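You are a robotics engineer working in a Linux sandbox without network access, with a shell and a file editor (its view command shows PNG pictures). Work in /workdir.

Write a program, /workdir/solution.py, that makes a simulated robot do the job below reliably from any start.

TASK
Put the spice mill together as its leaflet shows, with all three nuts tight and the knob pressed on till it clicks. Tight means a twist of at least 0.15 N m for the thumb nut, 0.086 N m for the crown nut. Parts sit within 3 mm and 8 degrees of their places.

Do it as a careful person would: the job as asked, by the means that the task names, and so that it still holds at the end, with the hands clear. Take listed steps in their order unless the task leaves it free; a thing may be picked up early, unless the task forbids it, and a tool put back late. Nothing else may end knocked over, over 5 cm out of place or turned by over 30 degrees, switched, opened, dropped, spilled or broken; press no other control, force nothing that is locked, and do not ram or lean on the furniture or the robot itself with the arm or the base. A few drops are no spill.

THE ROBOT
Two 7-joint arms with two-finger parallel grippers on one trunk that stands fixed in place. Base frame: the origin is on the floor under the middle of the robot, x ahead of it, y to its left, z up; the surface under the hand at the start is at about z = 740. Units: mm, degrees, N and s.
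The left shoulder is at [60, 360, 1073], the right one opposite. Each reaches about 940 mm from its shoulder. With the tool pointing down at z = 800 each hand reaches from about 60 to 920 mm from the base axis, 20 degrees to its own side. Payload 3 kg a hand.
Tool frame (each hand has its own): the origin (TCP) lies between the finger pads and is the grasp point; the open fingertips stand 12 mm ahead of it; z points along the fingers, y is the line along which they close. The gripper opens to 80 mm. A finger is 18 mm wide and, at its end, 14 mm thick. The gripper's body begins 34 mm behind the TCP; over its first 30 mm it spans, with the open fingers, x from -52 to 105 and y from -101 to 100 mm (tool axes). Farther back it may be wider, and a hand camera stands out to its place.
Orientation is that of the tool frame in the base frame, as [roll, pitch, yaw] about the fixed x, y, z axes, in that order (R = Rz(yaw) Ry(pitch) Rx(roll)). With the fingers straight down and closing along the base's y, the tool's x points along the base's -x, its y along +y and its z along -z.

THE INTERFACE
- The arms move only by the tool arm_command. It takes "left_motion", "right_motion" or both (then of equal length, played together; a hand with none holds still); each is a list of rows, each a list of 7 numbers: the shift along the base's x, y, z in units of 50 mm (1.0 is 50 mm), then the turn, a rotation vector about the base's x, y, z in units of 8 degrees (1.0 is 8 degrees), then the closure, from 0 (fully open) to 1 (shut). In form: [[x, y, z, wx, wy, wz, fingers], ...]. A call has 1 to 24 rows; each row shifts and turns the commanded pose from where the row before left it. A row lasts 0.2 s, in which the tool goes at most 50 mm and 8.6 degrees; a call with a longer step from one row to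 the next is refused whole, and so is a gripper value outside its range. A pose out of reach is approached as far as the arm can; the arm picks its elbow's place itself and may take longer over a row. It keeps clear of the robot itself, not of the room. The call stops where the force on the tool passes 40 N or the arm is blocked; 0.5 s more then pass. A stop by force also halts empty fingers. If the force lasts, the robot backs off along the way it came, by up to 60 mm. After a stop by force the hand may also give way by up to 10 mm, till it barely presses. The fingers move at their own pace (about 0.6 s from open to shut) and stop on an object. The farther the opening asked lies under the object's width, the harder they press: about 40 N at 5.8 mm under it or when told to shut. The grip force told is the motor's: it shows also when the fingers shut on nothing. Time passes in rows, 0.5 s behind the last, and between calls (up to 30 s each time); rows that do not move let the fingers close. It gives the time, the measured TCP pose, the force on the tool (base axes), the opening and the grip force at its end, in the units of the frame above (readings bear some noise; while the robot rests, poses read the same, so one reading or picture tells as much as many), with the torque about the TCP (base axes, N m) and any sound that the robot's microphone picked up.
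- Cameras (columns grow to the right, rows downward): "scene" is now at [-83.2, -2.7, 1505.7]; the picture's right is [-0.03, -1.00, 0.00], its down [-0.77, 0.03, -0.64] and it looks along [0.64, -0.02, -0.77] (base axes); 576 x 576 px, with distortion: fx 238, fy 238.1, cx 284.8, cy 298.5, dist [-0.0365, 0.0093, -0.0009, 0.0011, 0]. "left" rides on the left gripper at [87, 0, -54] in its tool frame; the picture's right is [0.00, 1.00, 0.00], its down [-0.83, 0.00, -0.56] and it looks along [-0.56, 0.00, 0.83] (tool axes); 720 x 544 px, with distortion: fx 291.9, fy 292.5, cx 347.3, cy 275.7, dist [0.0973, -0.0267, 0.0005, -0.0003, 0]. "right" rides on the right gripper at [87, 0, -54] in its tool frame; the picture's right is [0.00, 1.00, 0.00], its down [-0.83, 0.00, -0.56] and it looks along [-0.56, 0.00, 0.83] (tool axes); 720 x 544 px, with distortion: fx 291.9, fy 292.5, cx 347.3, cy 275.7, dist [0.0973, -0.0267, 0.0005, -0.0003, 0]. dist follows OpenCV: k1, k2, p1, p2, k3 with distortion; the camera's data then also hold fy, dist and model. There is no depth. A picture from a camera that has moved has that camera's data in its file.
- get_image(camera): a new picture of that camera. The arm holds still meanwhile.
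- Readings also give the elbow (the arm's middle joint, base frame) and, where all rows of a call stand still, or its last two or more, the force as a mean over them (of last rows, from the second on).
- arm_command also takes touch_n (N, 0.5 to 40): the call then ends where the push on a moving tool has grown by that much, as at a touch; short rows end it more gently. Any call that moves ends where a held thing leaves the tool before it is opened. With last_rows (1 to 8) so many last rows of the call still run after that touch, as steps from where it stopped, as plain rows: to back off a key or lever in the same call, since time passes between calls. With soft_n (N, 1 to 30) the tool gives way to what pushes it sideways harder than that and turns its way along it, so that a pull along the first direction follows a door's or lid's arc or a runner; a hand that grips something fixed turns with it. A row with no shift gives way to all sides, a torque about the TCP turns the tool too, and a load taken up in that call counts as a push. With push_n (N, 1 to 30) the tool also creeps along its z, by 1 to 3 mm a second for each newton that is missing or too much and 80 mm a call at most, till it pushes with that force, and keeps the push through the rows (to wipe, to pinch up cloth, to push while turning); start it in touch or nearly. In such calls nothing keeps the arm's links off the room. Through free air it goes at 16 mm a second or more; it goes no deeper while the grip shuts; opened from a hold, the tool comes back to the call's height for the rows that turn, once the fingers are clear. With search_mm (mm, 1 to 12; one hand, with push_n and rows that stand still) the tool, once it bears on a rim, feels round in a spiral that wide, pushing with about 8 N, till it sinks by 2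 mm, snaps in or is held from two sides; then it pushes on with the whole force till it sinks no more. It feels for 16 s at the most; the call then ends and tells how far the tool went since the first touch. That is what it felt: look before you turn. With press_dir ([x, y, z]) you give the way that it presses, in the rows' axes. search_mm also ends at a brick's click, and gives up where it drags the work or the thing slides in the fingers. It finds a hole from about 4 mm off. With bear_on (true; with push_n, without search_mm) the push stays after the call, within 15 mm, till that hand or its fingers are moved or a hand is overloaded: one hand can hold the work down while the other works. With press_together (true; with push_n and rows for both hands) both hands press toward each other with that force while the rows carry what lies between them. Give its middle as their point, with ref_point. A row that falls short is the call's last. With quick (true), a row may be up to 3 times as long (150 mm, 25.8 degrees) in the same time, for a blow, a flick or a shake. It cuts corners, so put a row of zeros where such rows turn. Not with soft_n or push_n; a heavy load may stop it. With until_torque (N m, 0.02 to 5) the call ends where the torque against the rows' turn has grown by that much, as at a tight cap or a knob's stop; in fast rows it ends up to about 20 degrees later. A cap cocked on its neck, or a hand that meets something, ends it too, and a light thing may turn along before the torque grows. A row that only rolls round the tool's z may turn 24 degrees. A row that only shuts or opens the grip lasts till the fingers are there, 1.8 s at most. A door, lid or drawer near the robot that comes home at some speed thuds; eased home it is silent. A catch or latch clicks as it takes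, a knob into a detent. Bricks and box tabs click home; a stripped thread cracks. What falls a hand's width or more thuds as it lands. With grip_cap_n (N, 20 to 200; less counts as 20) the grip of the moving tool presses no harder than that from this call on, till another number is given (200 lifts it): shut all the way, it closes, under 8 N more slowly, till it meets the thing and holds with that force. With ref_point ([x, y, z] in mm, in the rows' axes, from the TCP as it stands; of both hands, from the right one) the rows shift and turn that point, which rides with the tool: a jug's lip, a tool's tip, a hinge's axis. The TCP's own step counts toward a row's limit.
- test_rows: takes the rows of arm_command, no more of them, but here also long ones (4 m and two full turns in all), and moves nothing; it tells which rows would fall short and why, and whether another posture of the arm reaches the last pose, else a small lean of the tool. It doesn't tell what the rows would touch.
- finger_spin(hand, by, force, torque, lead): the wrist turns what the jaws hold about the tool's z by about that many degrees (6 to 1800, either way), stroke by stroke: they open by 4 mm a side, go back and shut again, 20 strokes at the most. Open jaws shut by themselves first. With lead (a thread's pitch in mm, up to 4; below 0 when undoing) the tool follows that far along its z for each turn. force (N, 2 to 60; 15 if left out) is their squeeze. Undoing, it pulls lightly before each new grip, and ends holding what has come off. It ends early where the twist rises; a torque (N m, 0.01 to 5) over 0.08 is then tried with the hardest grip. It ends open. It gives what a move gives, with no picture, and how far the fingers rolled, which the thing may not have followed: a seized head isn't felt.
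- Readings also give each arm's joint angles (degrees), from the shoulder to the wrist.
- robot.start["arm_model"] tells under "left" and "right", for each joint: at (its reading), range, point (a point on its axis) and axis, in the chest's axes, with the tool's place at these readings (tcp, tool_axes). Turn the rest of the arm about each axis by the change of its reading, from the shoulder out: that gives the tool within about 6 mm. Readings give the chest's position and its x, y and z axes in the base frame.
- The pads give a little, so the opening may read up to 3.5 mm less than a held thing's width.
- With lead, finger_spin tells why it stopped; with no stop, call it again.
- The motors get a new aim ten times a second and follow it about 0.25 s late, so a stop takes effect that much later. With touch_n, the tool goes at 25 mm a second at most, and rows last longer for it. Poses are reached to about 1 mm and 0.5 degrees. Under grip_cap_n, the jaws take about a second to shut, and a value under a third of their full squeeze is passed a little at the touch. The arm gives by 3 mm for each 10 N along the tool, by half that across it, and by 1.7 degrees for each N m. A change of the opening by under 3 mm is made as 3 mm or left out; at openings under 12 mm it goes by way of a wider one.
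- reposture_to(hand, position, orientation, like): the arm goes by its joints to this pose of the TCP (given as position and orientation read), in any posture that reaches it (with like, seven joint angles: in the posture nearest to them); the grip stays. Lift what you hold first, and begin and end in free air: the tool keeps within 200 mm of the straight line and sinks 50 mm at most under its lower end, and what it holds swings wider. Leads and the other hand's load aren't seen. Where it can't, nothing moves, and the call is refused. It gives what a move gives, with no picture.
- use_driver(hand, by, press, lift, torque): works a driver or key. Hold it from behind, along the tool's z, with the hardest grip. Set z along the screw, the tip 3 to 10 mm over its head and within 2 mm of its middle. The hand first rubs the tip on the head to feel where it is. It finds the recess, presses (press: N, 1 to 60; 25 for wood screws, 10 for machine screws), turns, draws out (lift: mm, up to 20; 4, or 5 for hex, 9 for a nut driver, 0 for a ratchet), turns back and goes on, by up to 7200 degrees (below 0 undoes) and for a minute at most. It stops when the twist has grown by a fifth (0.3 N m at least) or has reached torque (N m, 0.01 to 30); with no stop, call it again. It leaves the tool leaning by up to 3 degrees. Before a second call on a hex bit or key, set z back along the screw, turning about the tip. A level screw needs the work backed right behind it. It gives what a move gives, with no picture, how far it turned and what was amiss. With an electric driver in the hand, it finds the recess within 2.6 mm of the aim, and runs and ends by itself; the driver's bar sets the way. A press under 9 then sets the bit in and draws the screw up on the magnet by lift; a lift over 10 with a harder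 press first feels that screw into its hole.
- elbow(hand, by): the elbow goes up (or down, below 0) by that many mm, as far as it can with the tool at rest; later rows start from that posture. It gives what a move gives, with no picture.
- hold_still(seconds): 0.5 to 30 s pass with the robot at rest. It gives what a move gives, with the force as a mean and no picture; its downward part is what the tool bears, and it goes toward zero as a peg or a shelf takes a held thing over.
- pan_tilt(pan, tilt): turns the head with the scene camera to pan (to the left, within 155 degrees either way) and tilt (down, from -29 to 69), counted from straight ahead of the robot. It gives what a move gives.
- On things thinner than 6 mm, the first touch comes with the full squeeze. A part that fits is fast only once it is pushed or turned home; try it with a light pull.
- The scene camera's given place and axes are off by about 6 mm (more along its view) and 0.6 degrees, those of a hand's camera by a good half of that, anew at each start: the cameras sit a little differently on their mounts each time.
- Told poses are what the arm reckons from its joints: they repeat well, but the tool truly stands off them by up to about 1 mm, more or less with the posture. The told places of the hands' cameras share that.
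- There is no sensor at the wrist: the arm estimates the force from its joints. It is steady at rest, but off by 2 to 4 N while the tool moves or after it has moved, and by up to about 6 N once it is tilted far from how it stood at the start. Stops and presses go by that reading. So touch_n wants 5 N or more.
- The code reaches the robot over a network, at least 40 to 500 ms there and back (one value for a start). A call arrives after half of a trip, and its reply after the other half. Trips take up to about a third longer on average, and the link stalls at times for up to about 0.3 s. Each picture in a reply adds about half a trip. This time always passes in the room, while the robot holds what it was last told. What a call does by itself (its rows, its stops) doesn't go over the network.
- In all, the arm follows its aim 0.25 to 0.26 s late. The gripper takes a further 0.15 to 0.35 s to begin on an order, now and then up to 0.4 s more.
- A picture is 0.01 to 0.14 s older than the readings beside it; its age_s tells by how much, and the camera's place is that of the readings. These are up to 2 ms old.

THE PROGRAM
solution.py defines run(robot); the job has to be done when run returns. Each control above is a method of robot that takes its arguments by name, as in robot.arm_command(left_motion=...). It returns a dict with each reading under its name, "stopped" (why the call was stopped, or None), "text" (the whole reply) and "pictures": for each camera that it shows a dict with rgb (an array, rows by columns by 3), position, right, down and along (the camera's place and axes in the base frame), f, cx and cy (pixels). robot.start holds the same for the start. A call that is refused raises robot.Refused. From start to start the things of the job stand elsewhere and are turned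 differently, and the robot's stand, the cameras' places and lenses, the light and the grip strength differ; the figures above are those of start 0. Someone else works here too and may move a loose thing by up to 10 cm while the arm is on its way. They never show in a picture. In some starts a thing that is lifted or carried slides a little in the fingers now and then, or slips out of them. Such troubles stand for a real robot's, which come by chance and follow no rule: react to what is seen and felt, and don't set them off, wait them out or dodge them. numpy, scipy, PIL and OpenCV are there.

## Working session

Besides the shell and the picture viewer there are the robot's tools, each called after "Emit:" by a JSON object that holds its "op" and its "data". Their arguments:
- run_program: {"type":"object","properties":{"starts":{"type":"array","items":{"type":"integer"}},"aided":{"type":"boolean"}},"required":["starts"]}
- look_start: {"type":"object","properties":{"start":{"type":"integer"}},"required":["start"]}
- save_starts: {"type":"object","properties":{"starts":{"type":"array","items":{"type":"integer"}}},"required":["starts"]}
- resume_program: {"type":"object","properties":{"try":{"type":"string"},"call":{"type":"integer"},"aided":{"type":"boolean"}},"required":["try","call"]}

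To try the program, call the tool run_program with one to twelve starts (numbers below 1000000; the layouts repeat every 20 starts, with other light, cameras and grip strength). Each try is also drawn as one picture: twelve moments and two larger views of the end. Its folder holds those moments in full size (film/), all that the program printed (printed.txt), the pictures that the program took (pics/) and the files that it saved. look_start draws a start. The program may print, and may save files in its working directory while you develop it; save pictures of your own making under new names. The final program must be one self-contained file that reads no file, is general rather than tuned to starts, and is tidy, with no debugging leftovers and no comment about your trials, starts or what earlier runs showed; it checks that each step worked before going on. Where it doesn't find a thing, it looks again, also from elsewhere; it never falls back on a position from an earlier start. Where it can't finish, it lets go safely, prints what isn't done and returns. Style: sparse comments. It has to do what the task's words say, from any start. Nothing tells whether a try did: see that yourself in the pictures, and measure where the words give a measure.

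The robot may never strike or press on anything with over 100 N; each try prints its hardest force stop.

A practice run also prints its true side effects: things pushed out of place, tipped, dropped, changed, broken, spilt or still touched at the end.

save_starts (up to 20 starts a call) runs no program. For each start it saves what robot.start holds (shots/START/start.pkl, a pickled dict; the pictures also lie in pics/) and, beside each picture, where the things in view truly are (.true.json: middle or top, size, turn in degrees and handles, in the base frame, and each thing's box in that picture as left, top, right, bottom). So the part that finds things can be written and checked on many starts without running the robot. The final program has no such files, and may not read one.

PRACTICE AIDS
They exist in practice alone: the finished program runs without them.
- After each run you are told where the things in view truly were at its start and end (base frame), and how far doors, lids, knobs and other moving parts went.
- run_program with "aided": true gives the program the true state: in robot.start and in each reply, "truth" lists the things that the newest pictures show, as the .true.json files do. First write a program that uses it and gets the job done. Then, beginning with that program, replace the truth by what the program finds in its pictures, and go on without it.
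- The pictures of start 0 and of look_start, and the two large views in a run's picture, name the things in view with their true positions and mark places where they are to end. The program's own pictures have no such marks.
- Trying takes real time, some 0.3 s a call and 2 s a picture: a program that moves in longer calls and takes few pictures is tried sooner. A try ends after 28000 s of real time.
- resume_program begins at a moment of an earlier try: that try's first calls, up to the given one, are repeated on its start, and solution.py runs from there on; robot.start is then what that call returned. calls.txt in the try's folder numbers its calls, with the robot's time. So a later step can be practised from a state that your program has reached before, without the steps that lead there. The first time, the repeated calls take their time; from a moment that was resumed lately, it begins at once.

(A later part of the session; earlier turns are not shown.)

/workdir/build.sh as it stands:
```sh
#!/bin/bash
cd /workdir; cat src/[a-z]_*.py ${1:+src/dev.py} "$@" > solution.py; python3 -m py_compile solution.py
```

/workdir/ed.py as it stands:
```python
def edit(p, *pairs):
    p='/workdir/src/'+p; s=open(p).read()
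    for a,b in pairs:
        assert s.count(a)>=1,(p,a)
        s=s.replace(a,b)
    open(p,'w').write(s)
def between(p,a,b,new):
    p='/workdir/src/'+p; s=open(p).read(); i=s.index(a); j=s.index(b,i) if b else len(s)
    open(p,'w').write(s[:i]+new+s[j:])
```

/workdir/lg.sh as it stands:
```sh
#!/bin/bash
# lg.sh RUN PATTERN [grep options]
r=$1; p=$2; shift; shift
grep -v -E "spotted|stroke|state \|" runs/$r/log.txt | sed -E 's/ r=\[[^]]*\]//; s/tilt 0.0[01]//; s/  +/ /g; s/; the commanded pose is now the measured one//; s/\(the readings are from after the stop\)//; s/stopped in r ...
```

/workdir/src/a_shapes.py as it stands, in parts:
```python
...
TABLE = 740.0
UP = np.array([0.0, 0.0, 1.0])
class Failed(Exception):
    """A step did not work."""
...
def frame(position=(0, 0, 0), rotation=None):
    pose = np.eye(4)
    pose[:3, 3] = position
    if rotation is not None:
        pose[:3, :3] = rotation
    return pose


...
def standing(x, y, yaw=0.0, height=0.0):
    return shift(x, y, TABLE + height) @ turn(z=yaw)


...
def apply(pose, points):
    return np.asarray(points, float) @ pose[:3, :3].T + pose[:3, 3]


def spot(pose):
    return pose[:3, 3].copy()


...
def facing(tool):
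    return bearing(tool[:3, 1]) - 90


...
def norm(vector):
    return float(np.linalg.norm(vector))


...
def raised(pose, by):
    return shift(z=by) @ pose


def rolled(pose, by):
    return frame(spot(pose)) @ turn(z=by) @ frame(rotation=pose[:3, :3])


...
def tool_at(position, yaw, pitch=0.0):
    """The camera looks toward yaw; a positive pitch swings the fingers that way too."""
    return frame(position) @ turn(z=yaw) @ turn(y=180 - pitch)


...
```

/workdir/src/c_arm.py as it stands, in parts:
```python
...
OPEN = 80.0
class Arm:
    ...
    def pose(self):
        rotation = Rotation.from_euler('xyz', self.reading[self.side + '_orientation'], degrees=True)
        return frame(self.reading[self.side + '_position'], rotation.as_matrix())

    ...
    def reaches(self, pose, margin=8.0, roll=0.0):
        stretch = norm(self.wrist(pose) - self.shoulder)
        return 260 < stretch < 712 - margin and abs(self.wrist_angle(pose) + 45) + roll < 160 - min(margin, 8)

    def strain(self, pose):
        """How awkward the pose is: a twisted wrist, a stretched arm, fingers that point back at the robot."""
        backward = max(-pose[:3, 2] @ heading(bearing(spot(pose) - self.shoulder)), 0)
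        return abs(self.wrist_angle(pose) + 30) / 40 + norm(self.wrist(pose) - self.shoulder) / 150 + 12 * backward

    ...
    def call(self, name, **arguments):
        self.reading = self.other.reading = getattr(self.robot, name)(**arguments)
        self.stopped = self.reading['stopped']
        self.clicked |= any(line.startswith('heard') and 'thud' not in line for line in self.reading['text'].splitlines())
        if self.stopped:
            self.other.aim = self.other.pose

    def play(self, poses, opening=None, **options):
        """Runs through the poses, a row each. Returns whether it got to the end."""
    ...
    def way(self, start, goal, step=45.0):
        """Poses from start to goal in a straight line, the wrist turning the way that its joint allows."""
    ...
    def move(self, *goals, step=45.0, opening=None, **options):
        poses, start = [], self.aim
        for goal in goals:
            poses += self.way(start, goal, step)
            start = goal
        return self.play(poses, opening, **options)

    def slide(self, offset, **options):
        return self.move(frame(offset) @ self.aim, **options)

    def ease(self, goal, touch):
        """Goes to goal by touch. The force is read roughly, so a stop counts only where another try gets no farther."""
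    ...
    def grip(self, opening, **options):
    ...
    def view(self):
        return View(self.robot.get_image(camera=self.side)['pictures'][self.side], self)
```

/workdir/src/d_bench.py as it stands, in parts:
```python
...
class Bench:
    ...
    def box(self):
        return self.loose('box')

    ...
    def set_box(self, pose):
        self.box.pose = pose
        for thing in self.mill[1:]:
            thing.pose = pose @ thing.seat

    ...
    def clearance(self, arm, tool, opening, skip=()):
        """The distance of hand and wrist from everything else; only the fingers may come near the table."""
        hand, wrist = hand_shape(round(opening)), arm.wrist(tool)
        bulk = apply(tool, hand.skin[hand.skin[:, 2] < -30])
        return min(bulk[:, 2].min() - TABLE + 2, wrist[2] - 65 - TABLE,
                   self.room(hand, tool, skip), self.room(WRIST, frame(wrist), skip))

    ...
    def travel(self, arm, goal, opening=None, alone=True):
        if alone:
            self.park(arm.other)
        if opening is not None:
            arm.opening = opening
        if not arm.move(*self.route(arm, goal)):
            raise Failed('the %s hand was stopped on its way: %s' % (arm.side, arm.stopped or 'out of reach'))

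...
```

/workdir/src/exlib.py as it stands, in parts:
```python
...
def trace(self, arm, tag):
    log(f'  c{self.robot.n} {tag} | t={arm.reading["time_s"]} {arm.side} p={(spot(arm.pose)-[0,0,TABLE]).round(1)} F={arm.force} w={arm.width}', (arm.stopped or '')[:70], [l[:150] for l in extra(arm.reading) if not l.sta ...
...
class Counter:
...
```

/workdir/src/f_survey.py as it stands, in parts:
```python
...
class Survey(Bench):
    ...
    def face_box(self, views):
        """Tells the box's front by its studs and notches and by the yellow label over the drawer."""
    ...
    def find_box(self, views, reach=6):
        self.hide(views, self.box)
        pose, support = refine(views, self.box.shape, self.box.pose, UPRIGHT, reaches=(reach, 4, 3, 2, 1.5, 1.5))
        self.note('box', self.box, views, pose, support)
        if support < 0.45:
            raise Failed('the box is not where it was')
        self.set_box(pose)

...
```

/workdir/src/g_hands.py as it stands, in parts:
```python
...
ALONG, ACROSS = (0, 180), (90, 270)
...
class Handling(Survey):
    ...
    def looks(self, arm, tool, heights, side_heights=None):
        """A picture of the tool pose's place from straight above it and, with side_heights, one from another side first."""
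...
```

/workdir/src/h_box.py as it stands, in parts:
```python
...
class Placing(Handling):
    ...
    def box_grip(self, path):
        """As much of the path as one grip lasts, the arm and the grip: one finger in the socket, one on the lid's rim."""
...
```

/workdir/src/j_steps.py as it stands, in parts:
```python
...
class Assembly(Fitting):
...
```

Emit:
{"op": "resume_program", "data": {"try": "028_start7", "call": 61}}

```text
start 7: the program ran to its end; ended at 140 s after 31 calls; force stops 0; side effects: sm box is still touched; picture: runs/030_start7/film.png
truly, at the start (base frame, mm): spice mill box middle [688.0, -5.0, 788.0], turned -177.0 degrees; mill drawer middle [472.0, -122.0, 760.0], turned 31.0 degrees; mill spindle middle [746.0, 183.0, 798.0], turned -109.0 degrees; cone burr middle [452.0, 9.0, 750.0], turned 62.0 degrees; ring burr middle [535.0, 319.0, 748.0], turned -100.0 degrees; brass spacer middle [424.0, 105.0, 750.0], turned 73.0 degrees; mill hopper middle [685.0, 305.0, 761.0], turned -135.0 degrees; nylon washer middle [545.0, 211.0, 742.0], turned 50.0 degrees; copper collar middle [362.0, 150.0, 744.0], turned 158.0 degrees; mill crank middle [647.0, -169.0, 750.0], turned -80.0 degrees; thumb nut middle [487.0, 77.0, 747.0], turned -81.0 degrees; thumb nut middle [624.0, -358.0, 747.0], turned 67.0 degrees; crown nut middle [720.0, -182.0, 749.0], turned -179.0 degrees; crank knob middle [575.0, -230.0, 753.0], turned 154.0 degrees; spindle block middle [746.0, 183.0, 751.0], turned -109.0 degrees; orange dot key middle [620.0, -415.0, 749.0], turned -90.0 degrees
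truly, at the end (base frame, mm): spice mill box middle [677.0, 0.0, 788.0], turned -86.0 degrees; mill drawer middle [472.0, -122.0, 760.0], turned 31.0 degrees; mill spindle middle [746.0, 183.0, 798.0], turned -109.0 degrees; cone burr middle [452.0, 9.0, 750.0], turned 62.0 degrees; ring burr middle [535.0, 319.0, 748.0], turned -100.0 degrees; brass spacer middle [424.0, 105.0, 750.0], turned 73.0 degrees; mill hopper middle [685.0, 305.0, 761.0], turned -135.0 degrees; nylon washer middle [545.0, 211.0, 742.0], turned 50.0 degrees; copper collar middle [362.0, 150.0, 744.0], turned 158.0 degrees; mill crank middle [647.0, -169.0, 750.0], turned -80.0 degrees; thumb nut middle [487.0, 77.0, 747.0], turned -81.0 degrees; thumb nut middle [624.0, -358.0, 747.0], turned 67.0 degrees; crown nut middle [720.0, -182.0, 749.0], turned -179.0 degrees; crank knob middle [575.0, -230.0, 753.0], turned 154.0 degrees; spindle block middle [746.0, 183.0, 751.0], turned -109.0 degrees; spice mill leaflet middle [907.0, 85.0, 873.0], turned -90.0 degrees
 up3 t=119.4 right p=[627.   -3.2  82.7] err=[-0.2 -2.7 -3.7] rot=[-0.2  -0.02 -1.  ] F=[-1.  -5.5 -2.6] T=[ 0.13 -0.04 -0.44] w=52.8 gf=42.0 stop=None []
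  up4 t=120.1 right p=[627.2  -2.9  83. ] err=[ 0.  -2.4 -4.1] rot=[-0.21  0.08 -1.  ] F=[ 0.3 -5.3 -5.3] T=[ 0.34  0.05 -0.42] w=52.8 gf=41.5 stop=None []
  up5 t=120.9 right p=[627.2  -2.4  83.5] err=[ 0.  -1.9 -4.3] rot=[-0.13  0.39 -0.9 ] F=[-0.6 -3.2 -5. ] T=[ 0.   -0.01 -0.42] w=52.8 gf=41.9 stop=None []
  still t=123.5 right p=[627.   -0.9  84.3] err=[-0.2 -0.4 -3.5] rot=[-0.16  0.69 -0.3 ] F=[-0.3  0.  -8.6] T=[-0.23  0.36 -0.12] w=52.8 gf=42.0 stop=None []
  still t=126.1 right p=[627.1  -0.9  84.4] err=[-0.1 -0.4 -3.4] rot=[-0.17  0.69 -0.2 ] F=[-0.9 -1.7 -6.9] T=[ 0.05  0.26 -0.16] w=52.8 gf=41.6 stop=None []
  still t=128.7 right p=[627.2  -0.9  84.3] err=[ 0.  -0.4 -3.5] rot=[-0.16  0.59 -0.2 ] F=[ 1.2 -0.2 -7.4] T=[-0.06  0.46 -0.02] w=52.8 gf=41.6 stop=None []
  dn0 t=129.4 right p=[627.   -0.4  84. ] err=[-0.2  0.1 -3.1] rot=[-0.15  0.49 -0.4 ] F=[-0.3  1.4 -6.7] T=[-0.23  0.28  0.01] w=52.8 gf=41.9 stop=None []
  dn1 t=130.2 right p=[626.8  -0.5  83.7] err=[-0.4  0.  -2.7] rot=[-0.13  0.29 -0.3 ] F=[ 1.4  0.8 -6.8] T=[-0.35  0.29 -0.03] w=52.8 gf=42.0 stop=None []
  dn2 t=131.0 right p=[626.7  -0.5  83.6] err=[-0.5  0.  -2.1] rot=[-0.13  0.29 -0.3 ] F=[ 1.2  0.4 -6.6] T=[-0.22  0.31 -0.09] w=52.8 gf=41.6 stop=None []
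  dn3 t=131.7 right p=[626.4  -0.7  83. ] err=[-0.8 -0.2 -2. ] rot=[-0.11  0.09 -0.3 ] F=[-0.4 -2.7 -4.2] T=[ 0.2   0.2  -0.01] w=52.8 gf=42.1 stop=None []
  dn4 t=132.5 right p=[626.3  -0.7  82.9] err=[-0.9 -0.2 -1.4] rot=[-0.1  -0.01 -0.2 ] F=[-2.3 -2.8 -0.3] T=[0.32 0.24 0.03] w=52.8 gf=42.0 stop=None []
  dn5 t=133.3 right p=[626.4  -0.7  82.6] err=[-0.8 -0.2 -1. ] rot=[-0.09 -0.11 -0.3 ] F=[-3.8 -0.8  0.8] T=[-0.02  0.03 -0.15] w=52.8 gf=41.9 stop=None []
  fast0 t=134.8 right p=[626.4 -22.1  82.4] err=[-0.8  2.4 -1.2] rot=[0.08 0.21 0.7 ] F=[-1.2  2.6  0.3] T=[ 0.28 -0.05  0.44] w=52.8 gf=42.2 stop=None []
  fast1 t=136.4 right p=[628.   -2.7  82.4] err=[ 0.8 -2.2 -1.2] rot=[-0.32  0.17 -0.8 ] F=[ 0.1 -6.1  0. ] T=[-0.09  0.85 -0.2 ] w=52.8 gf=41.7 stop=None []
  fast2 t=138.0 right p=[626.1 -21.4  82.7] err=[-1.1  3.1 -0.9] rot=[0.08 0.21 0.7 ] F=[-3.6  3.3  0.3] T=[-0.06  0.03  0.16] w=52.8 gf=42.0 stop=None []
  fast3 t=139.6 right p=[627.8  -2.5  82.5] err=[ 0.6 -2.  -1.1] rot=[-0.32  0.17 -0.9 ] F=[ 0.9 -4.4  0.7] T=[-0.28  0.78 -0.08] w=52.8 gf=41.8 stop=None []
```

```bash
cd /workdir && head -17 runs/030_start7/printed.txt | cut -c1-170; ls runs/028_start7; A=56 B=62 W=300 ./lg.sh 028_start7 "c"; grep -c . runs/028_start7/calls.txt
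```

```text
  begin t=106.9 right p=[627.2 -24.5  83.6] err=[0. 0. 0.] rot=[0. 0. 0.] F=[ 0.  -0.9  2.1] T=[-0.03  0.71  0.22] w=52.8 gf=41.9 stop=None []
  y0 t=107.7 right p=[627.3 -24.1  83.5] err=[ 0.1 -1.6 -0.1] rot=[-0.11  0.09 -0.2 ] F=[ 2.1 -3.6  0.1] T=[0.17 0.38 0.1 ] w=52.8 gf=42.1 stop=None []
  y1 t=108.5 right p=[627.4 -23.6  83.5] err=[ 0.2 -3.1 -0.1] rot=[-0.21  0.08 -0.3 ] F=[-0.5 -8.3  2.6] T=[ 0.09  0.15 -0.12] w=52.8 gf=42.1 stop=None []
  y2 t=109.3 right p=[627.1 -22.1  83.4] err=[-0.1 -3.6 -0.2] rot=[-0.32  0.17 -0.6 ] F=[-0.6 -7.4  4.4] T=[-0.18  0.82 -0.01] w=52.8 gf=42.5 stop=None []
  y3 t=110.1 right p=[627.3 -20.6  83.1] err=[ 0.1 -4.1 -0.5] rot=[-0.33  0.27 -0.8 ] F=[ -3.9 -10.    4.6] T=[ 0.1   0.22 -0.02] w=52.8 gf=41.4 stop=None []
  y4 t=110.8 right p=[627.4 -17.8  82.9] err=[ 0.2 -3.3 -0.7] rot=[-0.42  0.26 -0.9 ] F=[-3.3 -8.8  1.9] T=[ 0.38  0.1  -0.34] w=52.8 gf=41.8 stop=None []
  y5 t=111.6 right p=[627.5 -16.2  82.8] err=[ 0.3 -3.7 -0.8] rot=[-0.33  0.27 -0.9 ] F=[ 1.2 -7.7  0.6] T=[ 0.05  0.72 -0.27] w=52.8 gf=41.7 stop=None []
  y6 t=112.4 right p=[627.5 -13.6  82.7] err=[ 0.3 -3.1 -0.9] rot=[-0.42  0.26 -1.  ] F=[-3.  -7.6  6. ] T=[-0.11  0.54 -0.25] w=52.8 gf=41.9 stop=None []
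  y7 t=113.2 right p=[627.4 -11.7  82.5] err=[ 0.2 -3.2 -1.1] rot=[-0.32  0.17 -1.  ] F=[-2.6 -5.3  0.3] T=[-0.07 -0.4  -0.44] w=52.8 gf=42.5 stop=None []
  y8 t=113.9 right p=[627.5  -9.7  82.5] err=[ 0.3 -3.2 -1.1] rot=[-0.22  0.18 -1.  ] F=[-3.2 -7.1  2.9] T=[ 0.35 -0.45 -0.54] w=52.8 gf=41.8 stop=None []
  y9 t=114.7 right p=[627.1  -7.9  82.2] err=[-0.1 -3.4 -1.4] rot=[-0.21  0.08 -1.  ] F=[-0.2 -6.3  2.3] T=[ 0.18 -0.23 -0.57] w=52.8 gf=42.3 stop=None []
  y10 t=115.5 right p=[627.6  -5.9  82.4] err=[ 0.4 -3.4 -1.2] rot=[-0.22  0.18 -1.  ] F=[-5.5 -6.8 -0.4] T=[ 0.27 -0.39 -0.37] w=52.8 gf=42.2 stop=None []
  y11 t=116.3 right p=[627.5  -4.3  82.2] err=[ 0.3 -3.8 -1.4] rot=[-0.21  0.08 -1.  ] F=[ 0.7 -4.7  1.8] T=[ 0.17 -0.59 -0.76] w=52.8 gf=41.6 stop=None []
  up0 t=117.0 right p=[627.3  -3.7  82.5] err=[ 0.1 -3.2 -1.8] rot=[-0.09 -0.11 -1.  ] F=[-1.8 -7.2  0.7] T=[ 0.43 -0.28 -0.38] w=52.8 gf=42.3 stop=None []
  up1 t=117.8 right p=[626.9  -3.4  82.5] err=[-0.3 -2.9 -2.5] rot=[-0.19 -0.12 -1.  ] F=[ 2.6 -4.8 -1.4] T=[ 0.39 -0.01 -0.57] w=52.8 gf=42.1 stop=None []
  up2 t=118.6 right p=[627.   -3.2  82.7] err=[-0.2 -2.7 -3. ] rot=[-0.19 -0.12 -1.  ] F=[-0.9 -5.9 -2.5] T=[ 0.31  0.01 -0.39] w=52.8 gf=41.6 stop=None []
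  up3 t=119.4 right p=[627.   -3.2  82.7] err=[-0.2 -2.7 -3.7] rot=[-0.2  -0.02 -1.  ] F=[-1.  -5.5 -2.6] T=[ 0.13 -0.04 -0.44] w=52.8 gf=42.0 stop=None []
calls.txt
film
film.png
log.txt
pics
printed.txt
sheet0.jpg
sheet1.jpg
sheet2.jpg
solution.py
step0.pkl
step1.pkl
step10.pkl
step11.pkl
step12.pkl
step13.pkl
step2.pkl
step3.pkl
step4.pkl
step5.pkl
step6.pkl
step7.pkl
step8.pkl
step9.pkl
#3 c57 box box [676.67 -19.19 -0.26 yaw -84.68 ] d=[-0.57 -0.03 0.2 ] s=0.81 ERR [-0.3 -0.2 -0.3] true yaw -85.0 tilt 0
 c62 EVENT stopped in row 4 (right hand): the force on the tool passed its limit at 40 N  ['stops so far: 1, the hardest at 40 N']
 c62 dragged 3 right p=[628. -14.2 82.9] F=[-1. 0.7 0.8] w=52.8 stopped in row 4 (right hand): the force on the tool passed its limit 
!!! TROUBLE drag_box:1430 < place_box:1310 < insert_drawer:1609 < work:1825 the box did not slide
850
```

```bash
cd /workdir && cat > src/ex15.py <<'E'
def run(robot):
    b = Assembly(Counter(robot)); a = b.arms[0]; a.opening = 0
    def tell(tag):
        a.view(); t = [t for t in b.robot.truth if t['name'] == 'spice mill box']
        print(f'{tag} t={a.reading["time_s"]} p={(spot(a.pose)-[0,0,TABLE]).round(1)} F={a.force} T={a.torque} w={a.width} gf={a.reading["left_grip_force"]}', t and (t[0]['centre'], t[0]['yaw'], t[0]['tilt']), (a.stopped or '')[:50])
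    tell('begin'); t0 = a.pose
    for k in range(3):
        a.slide([0, 0, 3], step=1); tell(f'up{k}')
    for k in range(2):
        a.call('hold_still', seconds=3); tell('still')
    centre = frame(apply(a.aim, [0, 0, 0]))
    for rate in (1, 2, 4, 7.5):
        for s in (1, -1):
            a.play([rolled(a.aim, s * rate * k) for k in range(1, 5)]); tell(f'roll {rate}')
    for step in (2, 5, 10):
        for s in (1, -1):
            a.slide([0, s * 20, 0], step=step); tell(f'shift {step}')
E
./build.sh src/exlib.py src/ex15.py
```

```text
(no output)
```

Emit:
{"op": "resume_program", "data": {"try": "029_start5", "call": 65, "aided": true}}

```text
start 5: the program ran to its end; ended at 168 s after 39 calls; force stops 0; side effects: none; picture: runs/031_start5/film.png
truly, at the start (base frame, mm): spice mill box middle [722.0, -3.0, 788.0], turned 100.0 degrees; mill drawer middle [516.0, -117.0, 760.0], turned -83.0 degrees; mill spindle middle [695.0, 173.0, 798.0], turned -76.0 degrees; cone burr middle [551.0, 62.0, 750.0], turned 91.0 degrees; ring burr middle [437.0, 117.0, 748.0], turned -4.0 degrees; brass spacer middle [596.0, 17.0, 750.0], turned 132.0 degrees; mill hopper middle [731.0, 265.0, 761.0], turned -134.0 degrees; nylon washer middle [505.0, -2.0, 742.0], turned 174.0 degrees; copper collar middle [584.0, 132.0, 744.0], turned 105.0 degrees; mill crank middle [635.0, -265.0, 750.0], turned -153.0 degrees; thumb nut middle [823.0, -214.0, 747.0], turned 93.0 degrees; thumb nut middle [718.0, -311.0, 747.0], turned 101.0 degrees; crown nut middle [688.0, -189.0, 749.0], turned -103.0 degrees; crank knob middle [755.0, -139.0, 753.0], turned 27.0 degrees; spindle block middle [695.0, 173.0, 751.0], turned -76.0 degrees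; orange dot key middle [670.0, -465.0, 749.0], turned -90.0 degrees
truly, at the end (base frame, mm): spice mill box middle [730.0, -4.0, 788.0], turned 102.0 degrees; mill drawer middle [516.0, -117.0, 760.0], turned -83.0 degrees; mill spindle middle [695.0, 173.0, 798.0], turned -76.0 degrees; cone burr middle [551.0, 62.0, 750.0], turned 91.0 degrees; ring burr middle [437.0, 117.0, 748.0], turned -4.0 degrees; brass spacer middle [380.0, 40.0, 750.0], turned 159.0 degrees; mill hopper middle [731.0, 265.0, 761.0], turned -134.0 degrees; nylon washer middle [505.0, -2.0, 742.0], turned 174.0 degrees; copper collar middle [584.0, 132.0, 744.0], turned 105.0 degrees; mill crank middle [635.0, -265.0, 750.0], turned -153.0 degrees; thumb nut middle [823.0, -214.0, 747.0], turned 93.0 degrees; thumb nut middle [718.0, -311.0, 747.0], turned 101.0 degrees; crown nut middle [688.0, -189.0, 749.0], turned -103.0 degrees; crank knob middle [755.0, -139.0, 753.0], turned 27.0 degrees; spindle block middle [695.0, 173.0, 751.0], turned -76.0 degrees; spice mill leaflet middle [958.0, 14.0, 873.0], turned -90.0 degrees
=53.0 gf=26.2 ([722.0, -3.0, 788.0], 100.0, 0) 
up0 t=131.1 p=[713.3  45.7  83.5] F=[ 1.5 -1.6 -6.6] T=[-0.04 -0.07  0.05] w=53.0 gf=25.8 ([722.0, -3.0, 788.0], 100.0, 0) 
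up1 t=132.6 p=[713.1  45.4  86.3] F=[  0.   -0.6 -10.5] T=[ 0.18 -0.09 -0.1 ] w=53.0 gf=26.1 ([722.0, -2.0, 790.0], 100.0, 1) 
up2 t=134.1 p=[713.1  45.7  89.7] F=[  1.1  -0.4 -10.8] T=[ 0.2   0.   -0.22] w=53.0 gf=26.0 ([722.0, -2.0, 791.0], 100.0, 2) 
still t=138.0 p=[713.2  45.8  89.8] F=[  1.3   0.  -10.5] T=[ 0.22  0.03 -0.26] w=53.0 gf=25.7 ([722.0, -2.0, 791.0], 100.0, 2) 
still t=141.9 p=[713.2  45.8  89.8] F=[  1.4   0.  -10.6] T=[ 0.23 -0.01 -0.22] w=53.0 gf=25.5 ([722.0, -2.0, 791.0], 100.0, 2) 
roll 1 t=143.5 p=[713.   46.1  90.2] F=[-0.8  0.  -7.5] T=[ 0.07  0.08 -0.38] w=53.0 gf=26.0 ([724.0, -1.0, 791.0], 103.0, 2) 
roll 1 t=145.2 p=[714.2  46.   90. ] F=[ 3.8  1.1 -6.4] T=[-0.07  0.    0.26] w=53.0 gf=26.1 ([723.0, -1.0, 791.0], 101.0, 2) 
roll 2 t=147.0 p=[712.4  44.6  90.3] F=[-2.  -1.1 -8.6] T=[ 0.14  0.08 -0.44] w=53.3 gf=26.4 ([725.0, -2.0, 790.0], 106.0, 1) 
roll 2 t=149.0 p=[713.7  44.9  93.3] F=[1.4 0.5 0. ] T=[0.07 0.17 0.01] w=0.0 gf=5.4 ([730.0, -4.0, 788.0], 102.0, 0) stopped in row 4 (left hand): the held thing left 
roll 4 t=150.7 p=[713.8  45.   93.6] F=[ 2.2  0.  -1.7] T=[0.06 0.22 0.07] w=0.0 gf=19.8 ([730.0, -4.0, 788.0], 102.0, 0) 
roll 4 t=152.3 p=[713.6  44.8  93.2] F=[-0.5 -0.6 -0.2] T=[ 0.07 -0.18  0.03] w=0.0 gf=20.3 ([730.0, -4.0, 788.0], 102.0, 0) 
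roll 7.5 t=154.1 p=[713.9  45.4  93.1] F=[ 1.  -0.5 -1. ] T=[ 0.01 -0.01  0.12] w=0.0 gf=20.4 ([730.0, -4.0, 788.0], 102.0, 0) 
roll 7.5 t=155.8 p=[713.5  44.8  93.3] F=[ 1.4 -1.2 -0.9] T=[0.2  0.07 0.04] w=0.0 gf=20.5 ([730.0, -4.0, 788.0], 102.0, 0) 
shift 2 t=158.8 p=[713.8  64.8  93.2] F=[ 0.2 -0.9  1.1] T=[ 0.24 -0.11  0.02] w=0.0 gf=20.5 ([730.0, -4.0, 788.0], 102.0, 0) 
shift 2 t=161.8 p=[713.8  45.   92.8] F=[ 0.8  1.  -0.7] T=[-0.12  0.24  0.13] w=0.0 gf=20.4 ([730.0, -4.0, 788.0], 102.0, 0) 
shift 5 t=163.4 p=[713.7  64.5  93. ] F=[-0.3 -1.3  0.4] T=[ 0.11 -0.24  0.07] w=0.0 gf=20.2 ([730.0, -4.0, 788.0], 102.0, 0) 
shift 5 t=165.1 p=[714.   45.1  92.2] F=[ 1.2  0.7 -1.2] T=[-0.15  0.24  0.14] w=0.0 gf=20.5 ([730.0, -4.0, 788.0], 102.0, 0) 
shift 10 t=166.4 p=[713.3  64.   93.7] F=[ 0.5 -0.1 -1.4] T=[ 0.01 -0.05  0.11] w=0.0 gf=20.4 ([730.0, -4.0, 788.0], 102.0, 0) 
shift 10 t=167.7 p=[713.5  45.1  93.2] F=[ 0.2  0.1 -0.4] T=[-0.11  0.07  0.02] w=0.0 gf=20.0 ([730.0, -4.0, 788.0], 102.0, 0)
```

```bash
cd /workdir && cat runs/031_start5/printed.txt | cut -c1-190
```

```text
begin t=129.6 p=[713.3  45.7  83.4] F=[ 0.8 -0.8  0.1] T=[ 0.03 -0.06  0.1 ] w=53.0 gf=26.2 ([722.0, -3.0, 788.0], 100.0, 0) 
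up0 t=131.1 p=[713.3  45.7  83.5] F=[ 1.5 -1.6 -6.6] T=[-0.04 -0.07  0.05] w=53.0 gf=25.8 ([722.0, -3.0, 788.0], 100.0, 0) 
up1 t=132.6 p=[713.1  45.4  86.3] F=[  0.   -0.6 -10.5] T=[ 0.18 -0.09 -0.1 ] w=53.0 gf=26.1 ([722.0, -2.0, 790.0], 100.0, 1) 
up2 t=134.1 p=[713.1  45.7  89.7] F=[  1.1  -0.4 -10.8] T=[ 0.2   0.   -0.22] w=53.0 gf=26.0 ([722.0, -2.0, 791.0], 100.0, 2) 
still t=138.0 p=[713.2  45.8  89.8] F=[  1.3   0.  -10.5] T=[ 0.22  0.03 -0.26] w=53.0 gf=25.7 ([722.0, -2.0, 791.0], 100.0, 2) 
still t=141.9 p=[713.2  45.8  89.8] F=[  1.4   0.  -10.6] T=[ 0.23 -0.01 -0.22] w=53.0 gf=25.5 ([722.0, -2.0, 791.0], 100.0, 2) 
roll 1 t=143.5 p=[713.   46.1  90.2] F=[-0.8  0.  -7.5] T=[ 0.07  0.08 -0.38] w=53.0 gf=26.0 ([724.0, -1.0, 791.0], 103.0, 2) 
roll 1 t=145.2 p=[714.2  46.   90. ] F=[ 3.8  1.1 -6.4] T=[-0.07  0.    0.26] w=53.0 gf=26.1 ([723.0, -1.0, 791.0], 101.0, 2) 
roll 2 t=147.0 p=[712.4  44.6  90.3] F=[-2.  -1.1 -8.6] T=[ 0.14  0.08 -0.44] w=53.3 gf=26.4 ([725.0, -2.0, 790.0], 106.0, 1) 
roll 2 t=149.0 p=[713.7  44.9  93.3] F=[1.4 0.5 0. ] T=[0.07 0.17 0.01] w=0.0 gf=5.4 ([730.0, -4.0, 788.0], 102.0, 0) stopped in row 4 (left hand): the held thing left 
roll 4 t=150.7 p=[713.8  45.   93.6] F=[ 2.2  0.  -1.7] T=[0.06 0.22 0.07] w=0.0 gf=19.8 ([730.0, -4.0, 788.0], 102.0, 0) 
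roll 4 t=152.3 p=[713.6  44.8  93.2] F=[-0.5 -0.6 -0.2] T=[ 0.07 -0.18  0.03] w=0.0 gf=20.3 ([730.0, -4.0, 788.0], 102.0, 0) 
roll 7.5 t=154.1 p=[713.9  45.4  93.1] F=[ 1.  -0.5 -1. ] T=[ 0.01 -0.01  0.12] w=0.0 gf=20.4 ([730.0, -4.0, 788.0], 102.0, 0) 
roll 7.5 t=155.8 p=[713.5  44.8  93.3] F=[ 1.4 -1.2 -0.9] T=[0.2  0.07 0.04] w=0.0 gf=20.5 ([730.0, -4.0, 788.0], 102.0, 0) 
shift 2 t=158.8 p=[713.8  64.8  93.2] F=[ 0.2 -0.9  1.1] T=[ 0.24 -0.11  0.02] w=0.0 gf=20.5 ([730.0, -4.0, 788.0], 102.0, 0) 
shift 2 t=161.8 p=[713.8  45.   92.8] F=[ 0.8  1.  -0.7] T=[-0.12  0.24  0.13] w=0.0 gf=20.4 ([730.0, -4.0, 788.0], 102.0, 0) 
shift 5 t=163.4 p=[713.7  64.5  93. ] F=[-0.3 -1.3  0.4] T=[ 0.11 -0.24  0.07] w=0.0 gf=20.2 ([730.0, -4.0, 788.0], 102.0, 0) 
shift 5 t=165.1 p=[714.   45.1  92.2] F=[ 1.2  0.7 -1.2] T=[-0.15  0.24  0.14] w=0.0 gf=20.5 ([730.0, -4.0, 788.0], 102.0, 0) 
shift 10 t=166.4 p=[713.3  64.   93.7] F=[ 0.5 -0.1 -1.4] T=[ 0.01 -0.05  0.11] w=0.0 gf=20.4 ([730.0, -4.0, 788.0], 102.0, 0) 
shift 10 t=167.7 p=[713.5  45.1  93.2] F=[ 0.2  0.1 -0.4] T=[-0.11  0.07  0.02] w=0.0 gf=20.0 ([730.0, -4.0, 788.0], 102.0, 0) 
```

```bash
cd /workdir && A=50 B=66 W=200 ./lg.sh 029_start5 "box" && cat > src/ex15.py <<'E'
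def run(robot):
    b = Assembly(Counter(robot)); a = b.arms[0]; a.opening = 0
    def tell(tag):
        a.view(); t = [t for t in b.robot.truth if t['name'] == 'spice mill box']
        print(f'{tag} t={a.reading["time_s"]} p={(spot(a.pose)-[0,0,TABLE]).round(1)} yaw={facing(a.pose):.1f} F={a.force} T={a.torque} w={a.width} gf={a.reading["left_grip_force"]}', t and (t[0]['centre'], t[0]['yaw'], t[0]['tilt']), (a.stopped or '')[:50])
    t0 = a.pose
    c = [apply(t0, [0, s * 49.5, 0]) for s in (1, -1)]; c = min(c, key=lambda p: norm(p[:2] - (722, -3)))
    a.grip(66); a.slide([0, 0, 30]); a.grip(12)
    tool = tool_at(c - 0.5 * UP, facing(t0) - 45)
    a.move(raised(tool, 30), raised(tool, 10)); a.ease(tool, 8); tell('in')
    a.grip(80); tell('spread')
    for k in range(3):
        a.slide([0, 0, 3], step=1); tell(f'up{k}')
    a.call('hold_still', seconds=3); tell('still')
    for rate in (2, 4, 7.5):
        for s in (1, -1):
            a.play([rolled(a.aim, s * rate * k) for k in range(1, 5)]); tell(f'roll {rate}')
    for step in (5, 10):
        for s in (1, -1):
            a.slide([0, s * 20, 0], step=step); tell(f'shift {step}')
E
./build.sh src/exlib.py src/ex15.py
```

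```text
#20 c61 box box [722.27 -3.84 -0.24 yaw 100.17 ] d=[-0.22 -0.16 -0.27] s=0.90 ERR [ 0.3 -0.8 -0.2] true yaw 100.0 tilt 0
 c66 moved box 25 left p=[664.8 28. 92.8] F=[ 1.4 0.9 -1.2] w=0.0 stopped in row 9 (left hand): the held thing left the tool; the comman 
!!! TROUBLE move_box:1589 < place_box:1468 < insert_drawer:1760 < work:1967 the box did not come along
```

Emit:
{"op": "resume_program", "data": {"try": "029_start5", "call": 65, "aided": true}}

```text
start 5: the program ran to its end; ended at 182 s after 39 calls; force stops 0; side effects: sm box is still touched; picture: runs/032_start5/film.png
truly, at the start (base frame, mm): spice mill box middle [722.0, -3.0, 788.0], turned 100.0 degrees; mill drawer middle [516.0, -117.0, 760.0], turned -83.0 degrees; mill spindle middle [695.0, 173.0, 798.0], turned -76.0 degrees; cone burr middle [551.0, 62.0, 750.0], turned 91.0 degrees; ring burr middle [437.0, 117.0, 748.0], turned -4.0 degrees; brass spacer middle [596.0, 17.0, 750.0], turned 132.0 degrees; mill hopper middle [731.0, 265.0, 761.0], turned -134.0 degrees; nylon washer middle [505.0, -2.0, 742.0], turned 174.0 degrees; copper collar middle [584.0, 132.0, 744.0], turned 105.0 degrees; mill crank middle [635.0, -265.0, 750.0], turned -153.0 degrees; thumb nut middle [823.0, -214.0, 747.0], turned 93.0 degrees; thumb nut middle [718.0, -311.0, 747.0], turned 101.0 degrees; crown nut middle [688.0, -189.0, 749.0], turned -103.0 degrees; crank knob middle [755.0, -139.0, 753.0], turned 27.0 degrees; spindle block middle [695.0, 173.0, 751.0], turned -76.0 degrees; orange dot key middle [670.0, -465.0, 749.0], turned -90.0 degrees
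truly, at the end (base frame, mm): spice mill box middle [722.0, -2.0, 792.0], turned 100.0 degrees; mill drawer middle [516.0, -117.0, 760.0], turned -83.0 degrees; mill spindle middle [695.0, 173.0, 798.0], turned -76.0 degrees; cone burr middle [551.0, 62.0, 750.0], turned 91.0 degrees; ring burr middle [437.0, 117.0, 748.0], turned -4.0 degrees; brass spacer middle [380.0, 40.0, 750.0], turned 159.0 degrees; mill hopper middle [731.0, 265.0, 761.0], turned -134.0 degrees; nylon washer middle [505.0, -2.0, 742.0], turned 174.0 degrees; copper collar middle [584.0, 132.0, 744.0], turned 105.0 degrees; mill crank middle [635.0, -265.0, 750.0], turned -153.0 degrees; thumb nut middle [823.0, -214.0, 747.0], turned 93.0 degrees; thumb nut middle [718.0, -311.0, 747.0], turned 101.0 degrees; crown nut middle [688.0, -189.0, 749.0], turned -103.0 degrees; crank knob middle [755.0, -139.0, 753.0], turned 27.0 degrees; spindle block middle [695.0, 173.0, 751.0], turned -76.0 degrees; spice mill leaflet middle [958.0, 14.0, 873.0], turned -90.0 degrees
in t=138.0 p=[722.4  -3.   82.5] yaw=-214.9 F=[ 0.7 -0.8 -0.8] T=[ 0.11 -0.01  0.13] w=11.5 gf=0.0 ([722.0, -3.0, 788.0], 100.0, 0) 
spread t=144.8 p=[722.   -2.7  82.8] yaw=-214.9 F=[ 1.7 -1.1  0.5] T=[0.15 0.09 0.06] w=18.7 gf=0.1 ([722.0, -3.0, 788.0], 100.0, 0) 
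up0 t=147.0 p=[722.   -2.7  82.8] yaw=-214.9 F=[ 1.9 -1.6 -7.9] T=[0.13 0.01 0.08] w=18.7 gf=0.1 ([722.0, -3.0, 788.0], 100.0, 0) 
up1 t=149.0 p=[722.5  -2.6  84.9] yaw=-214.9 F=[  1.8   0.1 -11.7] T=[ 0.1   0.1  -0.02] w=18.7 gf=0.2 ([722.0, -3.0, 790.0], 100.0, 0) 
up2 t=152.1 p=[722.4  -3.1  87.6] yaw=-215.0 F=[  0.2   0.  -13.2] T=[ 0.01 -0.14  0.06] w=18.7 gf=0.0 ([723.0, -3.0, 793.0], 100.0, 0) 
still t=155.9 p=[722.6  -2.8  87.8] yaw=-215.0 F=[ -0.2  -0.4 -15.1] T=[ 0.06 -0.1   0.05] w=18.7 gf=0.1 ([723.0, -3.0, 793.0], 100.0, 0) 
roll 2 t=158.6 p=[722.2  -3.3  87.3] yaw=-206.7 F=[  1.1   0.8 -12.6] T=[0.06 0.12 0.03] w=18.7 gf=0.1 ([723.0, -3.0, 793.0], 109.0, 0) 
roll 2 t=160.3 p=[722.6  -3.5  87.6] yaw=-215.0 F=[  1.    0.9 -13.9] T=[-0.02  0.05  0.09] w=18.7 gf=0.1 ([723.0, -3.0, 792.0], 100.0, 0) 
roll 4 t=162.7 p=[722.1  -2.4  87.3] yaw=-198.7 F=[  0.9   1.  -12.9] T=[0.02 0.   0.02] w=18.7 gf=0.0 ([723.0, -4.0, 793.0], 117.0, 0) 
roll 4 t=165.0 p=[722.7  -3.2  87.7] yaw=-215.0 F=[  2.4   0.  -13.1] T=[-0.04  0.15  0.06] w=18.7 gf=0.1 ([723.0, -3.0, 793.0], 100.0, 0) 
roll 7.5 t=167.2 p=[721.5  -2.8  87.6] yaw=-184.7 F=[  0.    1.1 -13.2] T=[-0.01 -0.08  0.02] w=18.7 gf=0.2 ([723.0, -3.0, 794.0], 131.0, 0) 
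roll 7.5 t=170.9 p=[723.2  -2.9  88.1] yaw=-214.8 F=[  0.9  -0.1 -12.2] T=[-0.03 -0.08  0.  ] w=18.7 gf=0.0 ([722.0, -3.0, 792.0], 100.0, 0) 
shift 5 t=173.2 p=[723.   17.   88.1] yaw=-214.8 F=[  2.4  -1.9 -12.5] T=[ 0.15  0.1  -0.03] w=18.7 gf=0.0 ([723.0, 17.0, 793.0], 100.0, 0) 
shift 5 t=175.7 p=[722.1  -3.2  87.6] yaw=-214.9 F=[  0.   -0.7 -12.6] T=[ 0.09 -0.08  0.18] w=18.7 gf=0.1 ([723.0, -3.0, 792.0], 100.0, 0) 
shift 10 t=178.5 p=[722.8  17.   88.3] yaw=-214.8 F=[  0.9   0.3 -12.4] T=[-0.02 -0.09  0.  ] w=18.7 gf=0.1 ([722.0, 17.0, 793.0], 100.0, 0) 
shift 10 t=181.9 p=[721.7  -2.8  88.1] yaw=-214.9 F=[  1.   -1.1 -11.6] T=[ 0.12  0.03 -0.02] w=18.7 gf=0.0 ([723.0, -3.0, 793.0], 100.0, 0)
```

```bash
cd /workdir; python3 - <<'E'
from ed import *
between('h_box.py', "    def box_grip", None, '''    def box_grip(self, path):
        """As much of the path as one grip lasts, the arm and the grip: the fingers spread across the socket's corners."""
        def course(arm, grip):
            return list(itertools.takewhile(lambda pose: arm.reaches(pose @ grip, 4)
                                            and self.clearance(arm, pose @ grip, 20, [self.box]) > 6, path))

        grips = [tool_at([0, 0, 83], 45 + yaw) for yaw in ALONG + ACROSS]
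        return max(((course(arm, grip), arm, grip) for arm in self.arms for grip in grips),
                   key=lambda way: 10 * len(way[0]) - max([way[1].strain(pose @ way[2]) for pose in way[0]], default=0))

    def move_box(self, path):
        path, arm, grip = self.box_grip(path)
        if len(path) < 2:
            raise Failed('the box cannot be taken hold of')
        arm.opening = 12
        self.find_box(self.looks(arm, self.box.pose @ grip, (70, 100), (100, 125)))
        tool = self.box.pose @ grip
        arm.move(raised(tool, arm.aim[2, 3] - tool[2, 3]), raised(tool, 10), step=20)
        done = arm.ease(tool, 8) and abs(arm.grip(OPEN) - 18.7) < 2
        if done:
            arm.play([raised(tool, z) for z in range(2, 13, 2)] + [raised(pose @ grip, 12) for pose in path[1:]])
            done = not arm.stopped and abs(arm.width - 18.7) < 2
            self.trace(arm, 'moved box %d' % len(path))
            self.set_box(standing(*spot(arm.pose)[:2], facing(arm.pose) - facing(grip), self.box.pose[2, 3] - TABLE))
        if done:
            arm.move(self.box.pose @ grip, step=2)
        arm.grip(12)
        arm.slide([0, 0, 40], step=15)
        if not done:
            raise Failed('the box did not come along')
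        views = []
        for side in (-40, 40):
            self.travel(arm, tool_at(spot(self.box.pose) + [-130, side, 180], -side / 2), 40)
            views.append(arm.view())
        self.find_box(views, 10)
        self.face_box(views)
''')
E
for s in 1 2 4; do echo "== $s"; grep -B4 -A2 -m2 "TROUBLE.*\(reach\|level\)" runs/029_start$s/log.txt | cut -c1-420 | sed -E 's/  +/ /g'; done
```

```text
== 1
 c812 carry knob to [460. -0.] pitch 24 tilt 0 | t=1326.2 right p=[ 429.9 -440.2 280.6] F=[ 0.5 0.2 -0.6] w=39.8 
#92 c817 found knob [612.10 -269.49 13.90 yaw -51.33 tilt 90.00] d=[-0.61 0.12 0.82] r=[ 0. 0. -0.09] s=0.79 ERR [-0.7 -0.1 0.9] true yaw 119.0 tilt 90
#93 c823 held knob [613.39 -271.67 12.56 yaw -54.13 tilt 87.40] d=[ 1.13 -2.3 -1.34] r=[-2.11 -1.52 0.06] s=0.68 ERR [ 0.6 -1.3 0.3] true yaw 40.0 tilt 90
#94 c826 held knob [459.52 -0.55 52.11 yaw -23.13 tilt 1.10] d=[-0.13 -0.6 2.26] r=[-0.32 -0.72 -0.05] s=0.55 ERR [-0.8 -0.5 2.1] true yaw 157.0 tilt 0
!!! TROUBLE put_down:1347 < carry:1414 < fetch:1441 < bring:1632 < press_knob:1887 < work:1967 the knob did not come down level
 c835 state | t=1361.9 left p=[430.2 440.1 279.7] F=[ 0. -1.6 -0.7] w=33.0 
 c835 state | t=1361.9 right p=[453.8 -2.1 91.4] F=[ 1.9 -2.3 -0.4] w=36.9 
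!!! TROUBLE travel:781 < overview:1012 < survey:995 < work:1965 the right hand was stopped on its way: out of reach
 c843 state | t=1375.8 left p=[430.3 440.2 279.7] F=[-0.7 -2.5 -1.3] w=33.0 ['right hand out of reach, approached as far as the arm can: row 7 (row 7: joint 1 at its end (1 is at the shoulder); short by 40.0 mm and 0.0 degrees)']
 c843 state | t=1375.8 right p=[699.4 -79.5 260. ] F=[-1.2 -1.3 0.5] w=80.1 ['right hand out of reach, approached as far as the arm can: row 7 (row 7: joint 1 at its end (1 is at the shoulder); short by 40.0 mm and 0.0 degrees)']
== 2
=== done 6 the hopper call 284 t=497.4
 c284 carry thumb nut to [419.82 -19.68] pitch 47 tilt 0 | t=497.4 right p=[ 428.1 -440. 280.8] F=[0.3 1.8 1.4] w=0.0 
#44 c290 found thumb nut [933.18 -274.03 -0.40 yaw 0.00 tilt 0.00] d=[-0.8 0.35 0.52] r=[-0. 0. 0.] s=0.93 ERR [ 0.5 -1. -0.4] true yaw 103.0 tilt 0
#45 c296 held thumb nut [933.23 -274.93 1.41 yaw -0.00 tilt 0.94] d=[-0.01 -0.66 1.8 ] r=[-0.3 0.89 0. ] s=0.75 ERR [ 0.7 -0.9 1.4] true yaw 103.0 tilt 2
!!! TROUBLE travel:781 < put_down:1334 < carry:1414 < fetch:1441 < bring:1632 < set_thumb_nut:1824 < work:1967 the right hand was stopped on its way: out of reach
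 c298 state | t=528.0 left p=[429.4 440.4 279.7] F=[ 0.9 0.3 -1.1] w=32.9 ['right hand out of reach, approached as far as the arm can: row 18 (row 18: joint 1 at its end (1 is at the shoulder); short by 36.0 mm and 0.0 degrees']
 c298 state | t=528.0 right p=[417.8 -19.4 183.7] F=[ 2.7 -1.1 -1.2] w=24.1 ['right hand out of reach, approached as far as the arm can: row 18 (row 18: joint 1 at its end (1 is at the shoulder); short by 36.0 mm and 0.0 degrees']
--
#48 c343 spotted knob [460.12 119.90 0.37 yaw -16.36 tilt 0.00] d=[ 0.12 -0.1 0.37] r=[ 0. -0. -0.] s=0.67 ERR [ 0.1 -0.1 0.4] true yaw 164.0 tilt 0
 c343 carry thumb nut to [419.82 -19.68] pitch 47 tilt 0 | t=609.8 right p=[582.8 -73.2 200.4] F=[ 1.8 -1. 2.1] w=79.5 
#48 c348 found thumb nut [933.09 -274.23 -1.12 yaw 0.00 tilt 0.00] d=[-2.32 0.38 0.23] r=[0. 0. 0.] s=0.89 ERR [ 0.5 -1.2 -1.1] true yaw 103.0 tilt 0
#49 c358 held thumb nut [933.47 -274.66 1.50 yaw 0.00 tilt 0.42] d=[ 0.39 -0.47 2.62] r=[-0.17 0.39 0. ] s=0.70 ERR [ 0.9 -0.6 1.5] true yaw 103.0 tilt 0
!!! TROUBLE travel:781 < put_down:1334 < carry:1414 < fetch:1441 < bring:1632 < set_thumb_nut:1824 < work:1967 the right hand was stopped on its way: out of reach
 c360 state | t=646.2 left p=[430.3 441. 280.5] F=[-2.3 0.5 -1. ] w=79.9 ['right hand out of reach, approached as far as the arm can: row 18 (row 18: joint 1 at its end (1 is at the shoulder); short by 18.0 mm and 0.0 degrees']
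 c360 state | t=646.2 right p=[417.7 -20.6 167. ] F=[ 0.8 1.5 -1. ] w=24.1 ['right hand out of reach, approached as far as the arm can: row 18 (row 18: joint 1 at its end (1 is at the shoulder); short by 18.0 mm and 0.0 degrees']
== 4
#67 c668 box box [605.26 -29.15 -0.25 yaw -75.12 tilt 0.01] d=[-0. 0.68 -0.2 ] r=[-0. -0. -0.01] s=0.85 ERR [-0.7 -0.2 -0.3] true yaw -75.0 tilt 0
#68 c668 square square [605.48 -29.34 48.79 yaw 14.94 tilt 0.01] d=[ 0.21 -0.18 1.05] r=[ 0. -0. 0.06] s=0.88 
#69 c672 found crank [640.51 -211.78 -0.07 yaw -14.55 tilt 0.00] d=[-0.12 0.24 -0.5 ] r=[-0. -0. -0.41] s=0.85 ERR [-0.6 0.2 -0.1] true yaw -15.0 tilt 0
#70 c677 held crank [641.14 -212.24 -1.00 yaw -14.38 tilt 0.50] d=[ 0.71 -0.15 -0.93] r=[-0.19 -0.46 0.17] s=0.93 ERR [-0.1 -0.1 -0.7] true yaw -14.0 tilt 0
!!! TROUBLE travel:781 < looks:1240 < look_at_mill:1621 < bring:1638 < fit_crank:1855 < work:1967 the right hand was stopped on its way: out of reach
 c679 state | t=1199.5 left p=[430.8 440.6 279.5] F=[ 0.3 0.5 -0.2] w=34.0 ['right hand out of reach, approached as far as the arm can: row 12 (row 12: joint 1, 7 at its end (1 is at the shoulder); short by 5.0 mm and 2.0 degre']
 c679 state | t=1199.5 right p=[545.6 -69.6 197. ] F=[-0.4 0.8 -1.8] w=17.3 ['right hand out of reach, approached as far as the arm can: row 12 (row 12: joint 1, 7 at its end (1 is at the shoulder); short by 5.0 mm and 2.0 degre']
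--
#81 c805 box box [605.38 -29.35 -0.37 yaw -75.10 tilt 0.00] d=[-0.38 -0.35 -0.21] r=[-0. 0. 0.05] s=0.88 ERR [-0.6 -0.4 -0.4] true yaw -75.0 tilt 0
#82 c805 square square [605.69 -29.46 48.53 yaw 15.08 tilt 0.00] d=[ 0.31 -0.11 0.9 ] r=[ 0. -0. 0.19] s=0.90 
#83 c809 found crank [640.06 -207.90 -0.57 yaw -12.32 tilt 0.00] d=[-0.08 0.29 -0.48] r=[-0. -0. -0.01] s=0.88 ERR [ 0.2 0.4 -0.6] true yaw -12.0 tilt 0
#84 c819 held crank [640.85 -207.25 -0.89 yaw -12.33 tilt 0.57] d=[ 0.68 0.14 -0.32] r=[-0.17 -0.54 -0.01] s=0.87 ERR [-0.1 0.1 -0.5] true yaw -12.0 tilt 0
!!! TROUBLE travel:781 < looks:1240 < look_at_mill:1621 < bring:1638 < fit_crank:1855 < work:1967 the right hand was stopped on its way: out of reach
 c821 state | t=1438.3 left p=[429.6 438.2 279.8] F=[ 1. -0.6 1.2] w=79.9 ['right hand out of reach, approached as far as the arm can: row 12 (row 12: joint 1, 7 at its end (1 is at the shoulder); short by 4.0 mm and 1.0 degre']
 c821 state | t=1438.3 right p=[543.9 -66.6 197.9] F=[ 0.6 -1.3 -1.3] w=17.3 ['right hand out of reach, approached as far as the arm can: row 12 (row 12: joint 1, 7 at its end (1 is at the shoulder); short by 4.0 mm and 1.0 degre']
```

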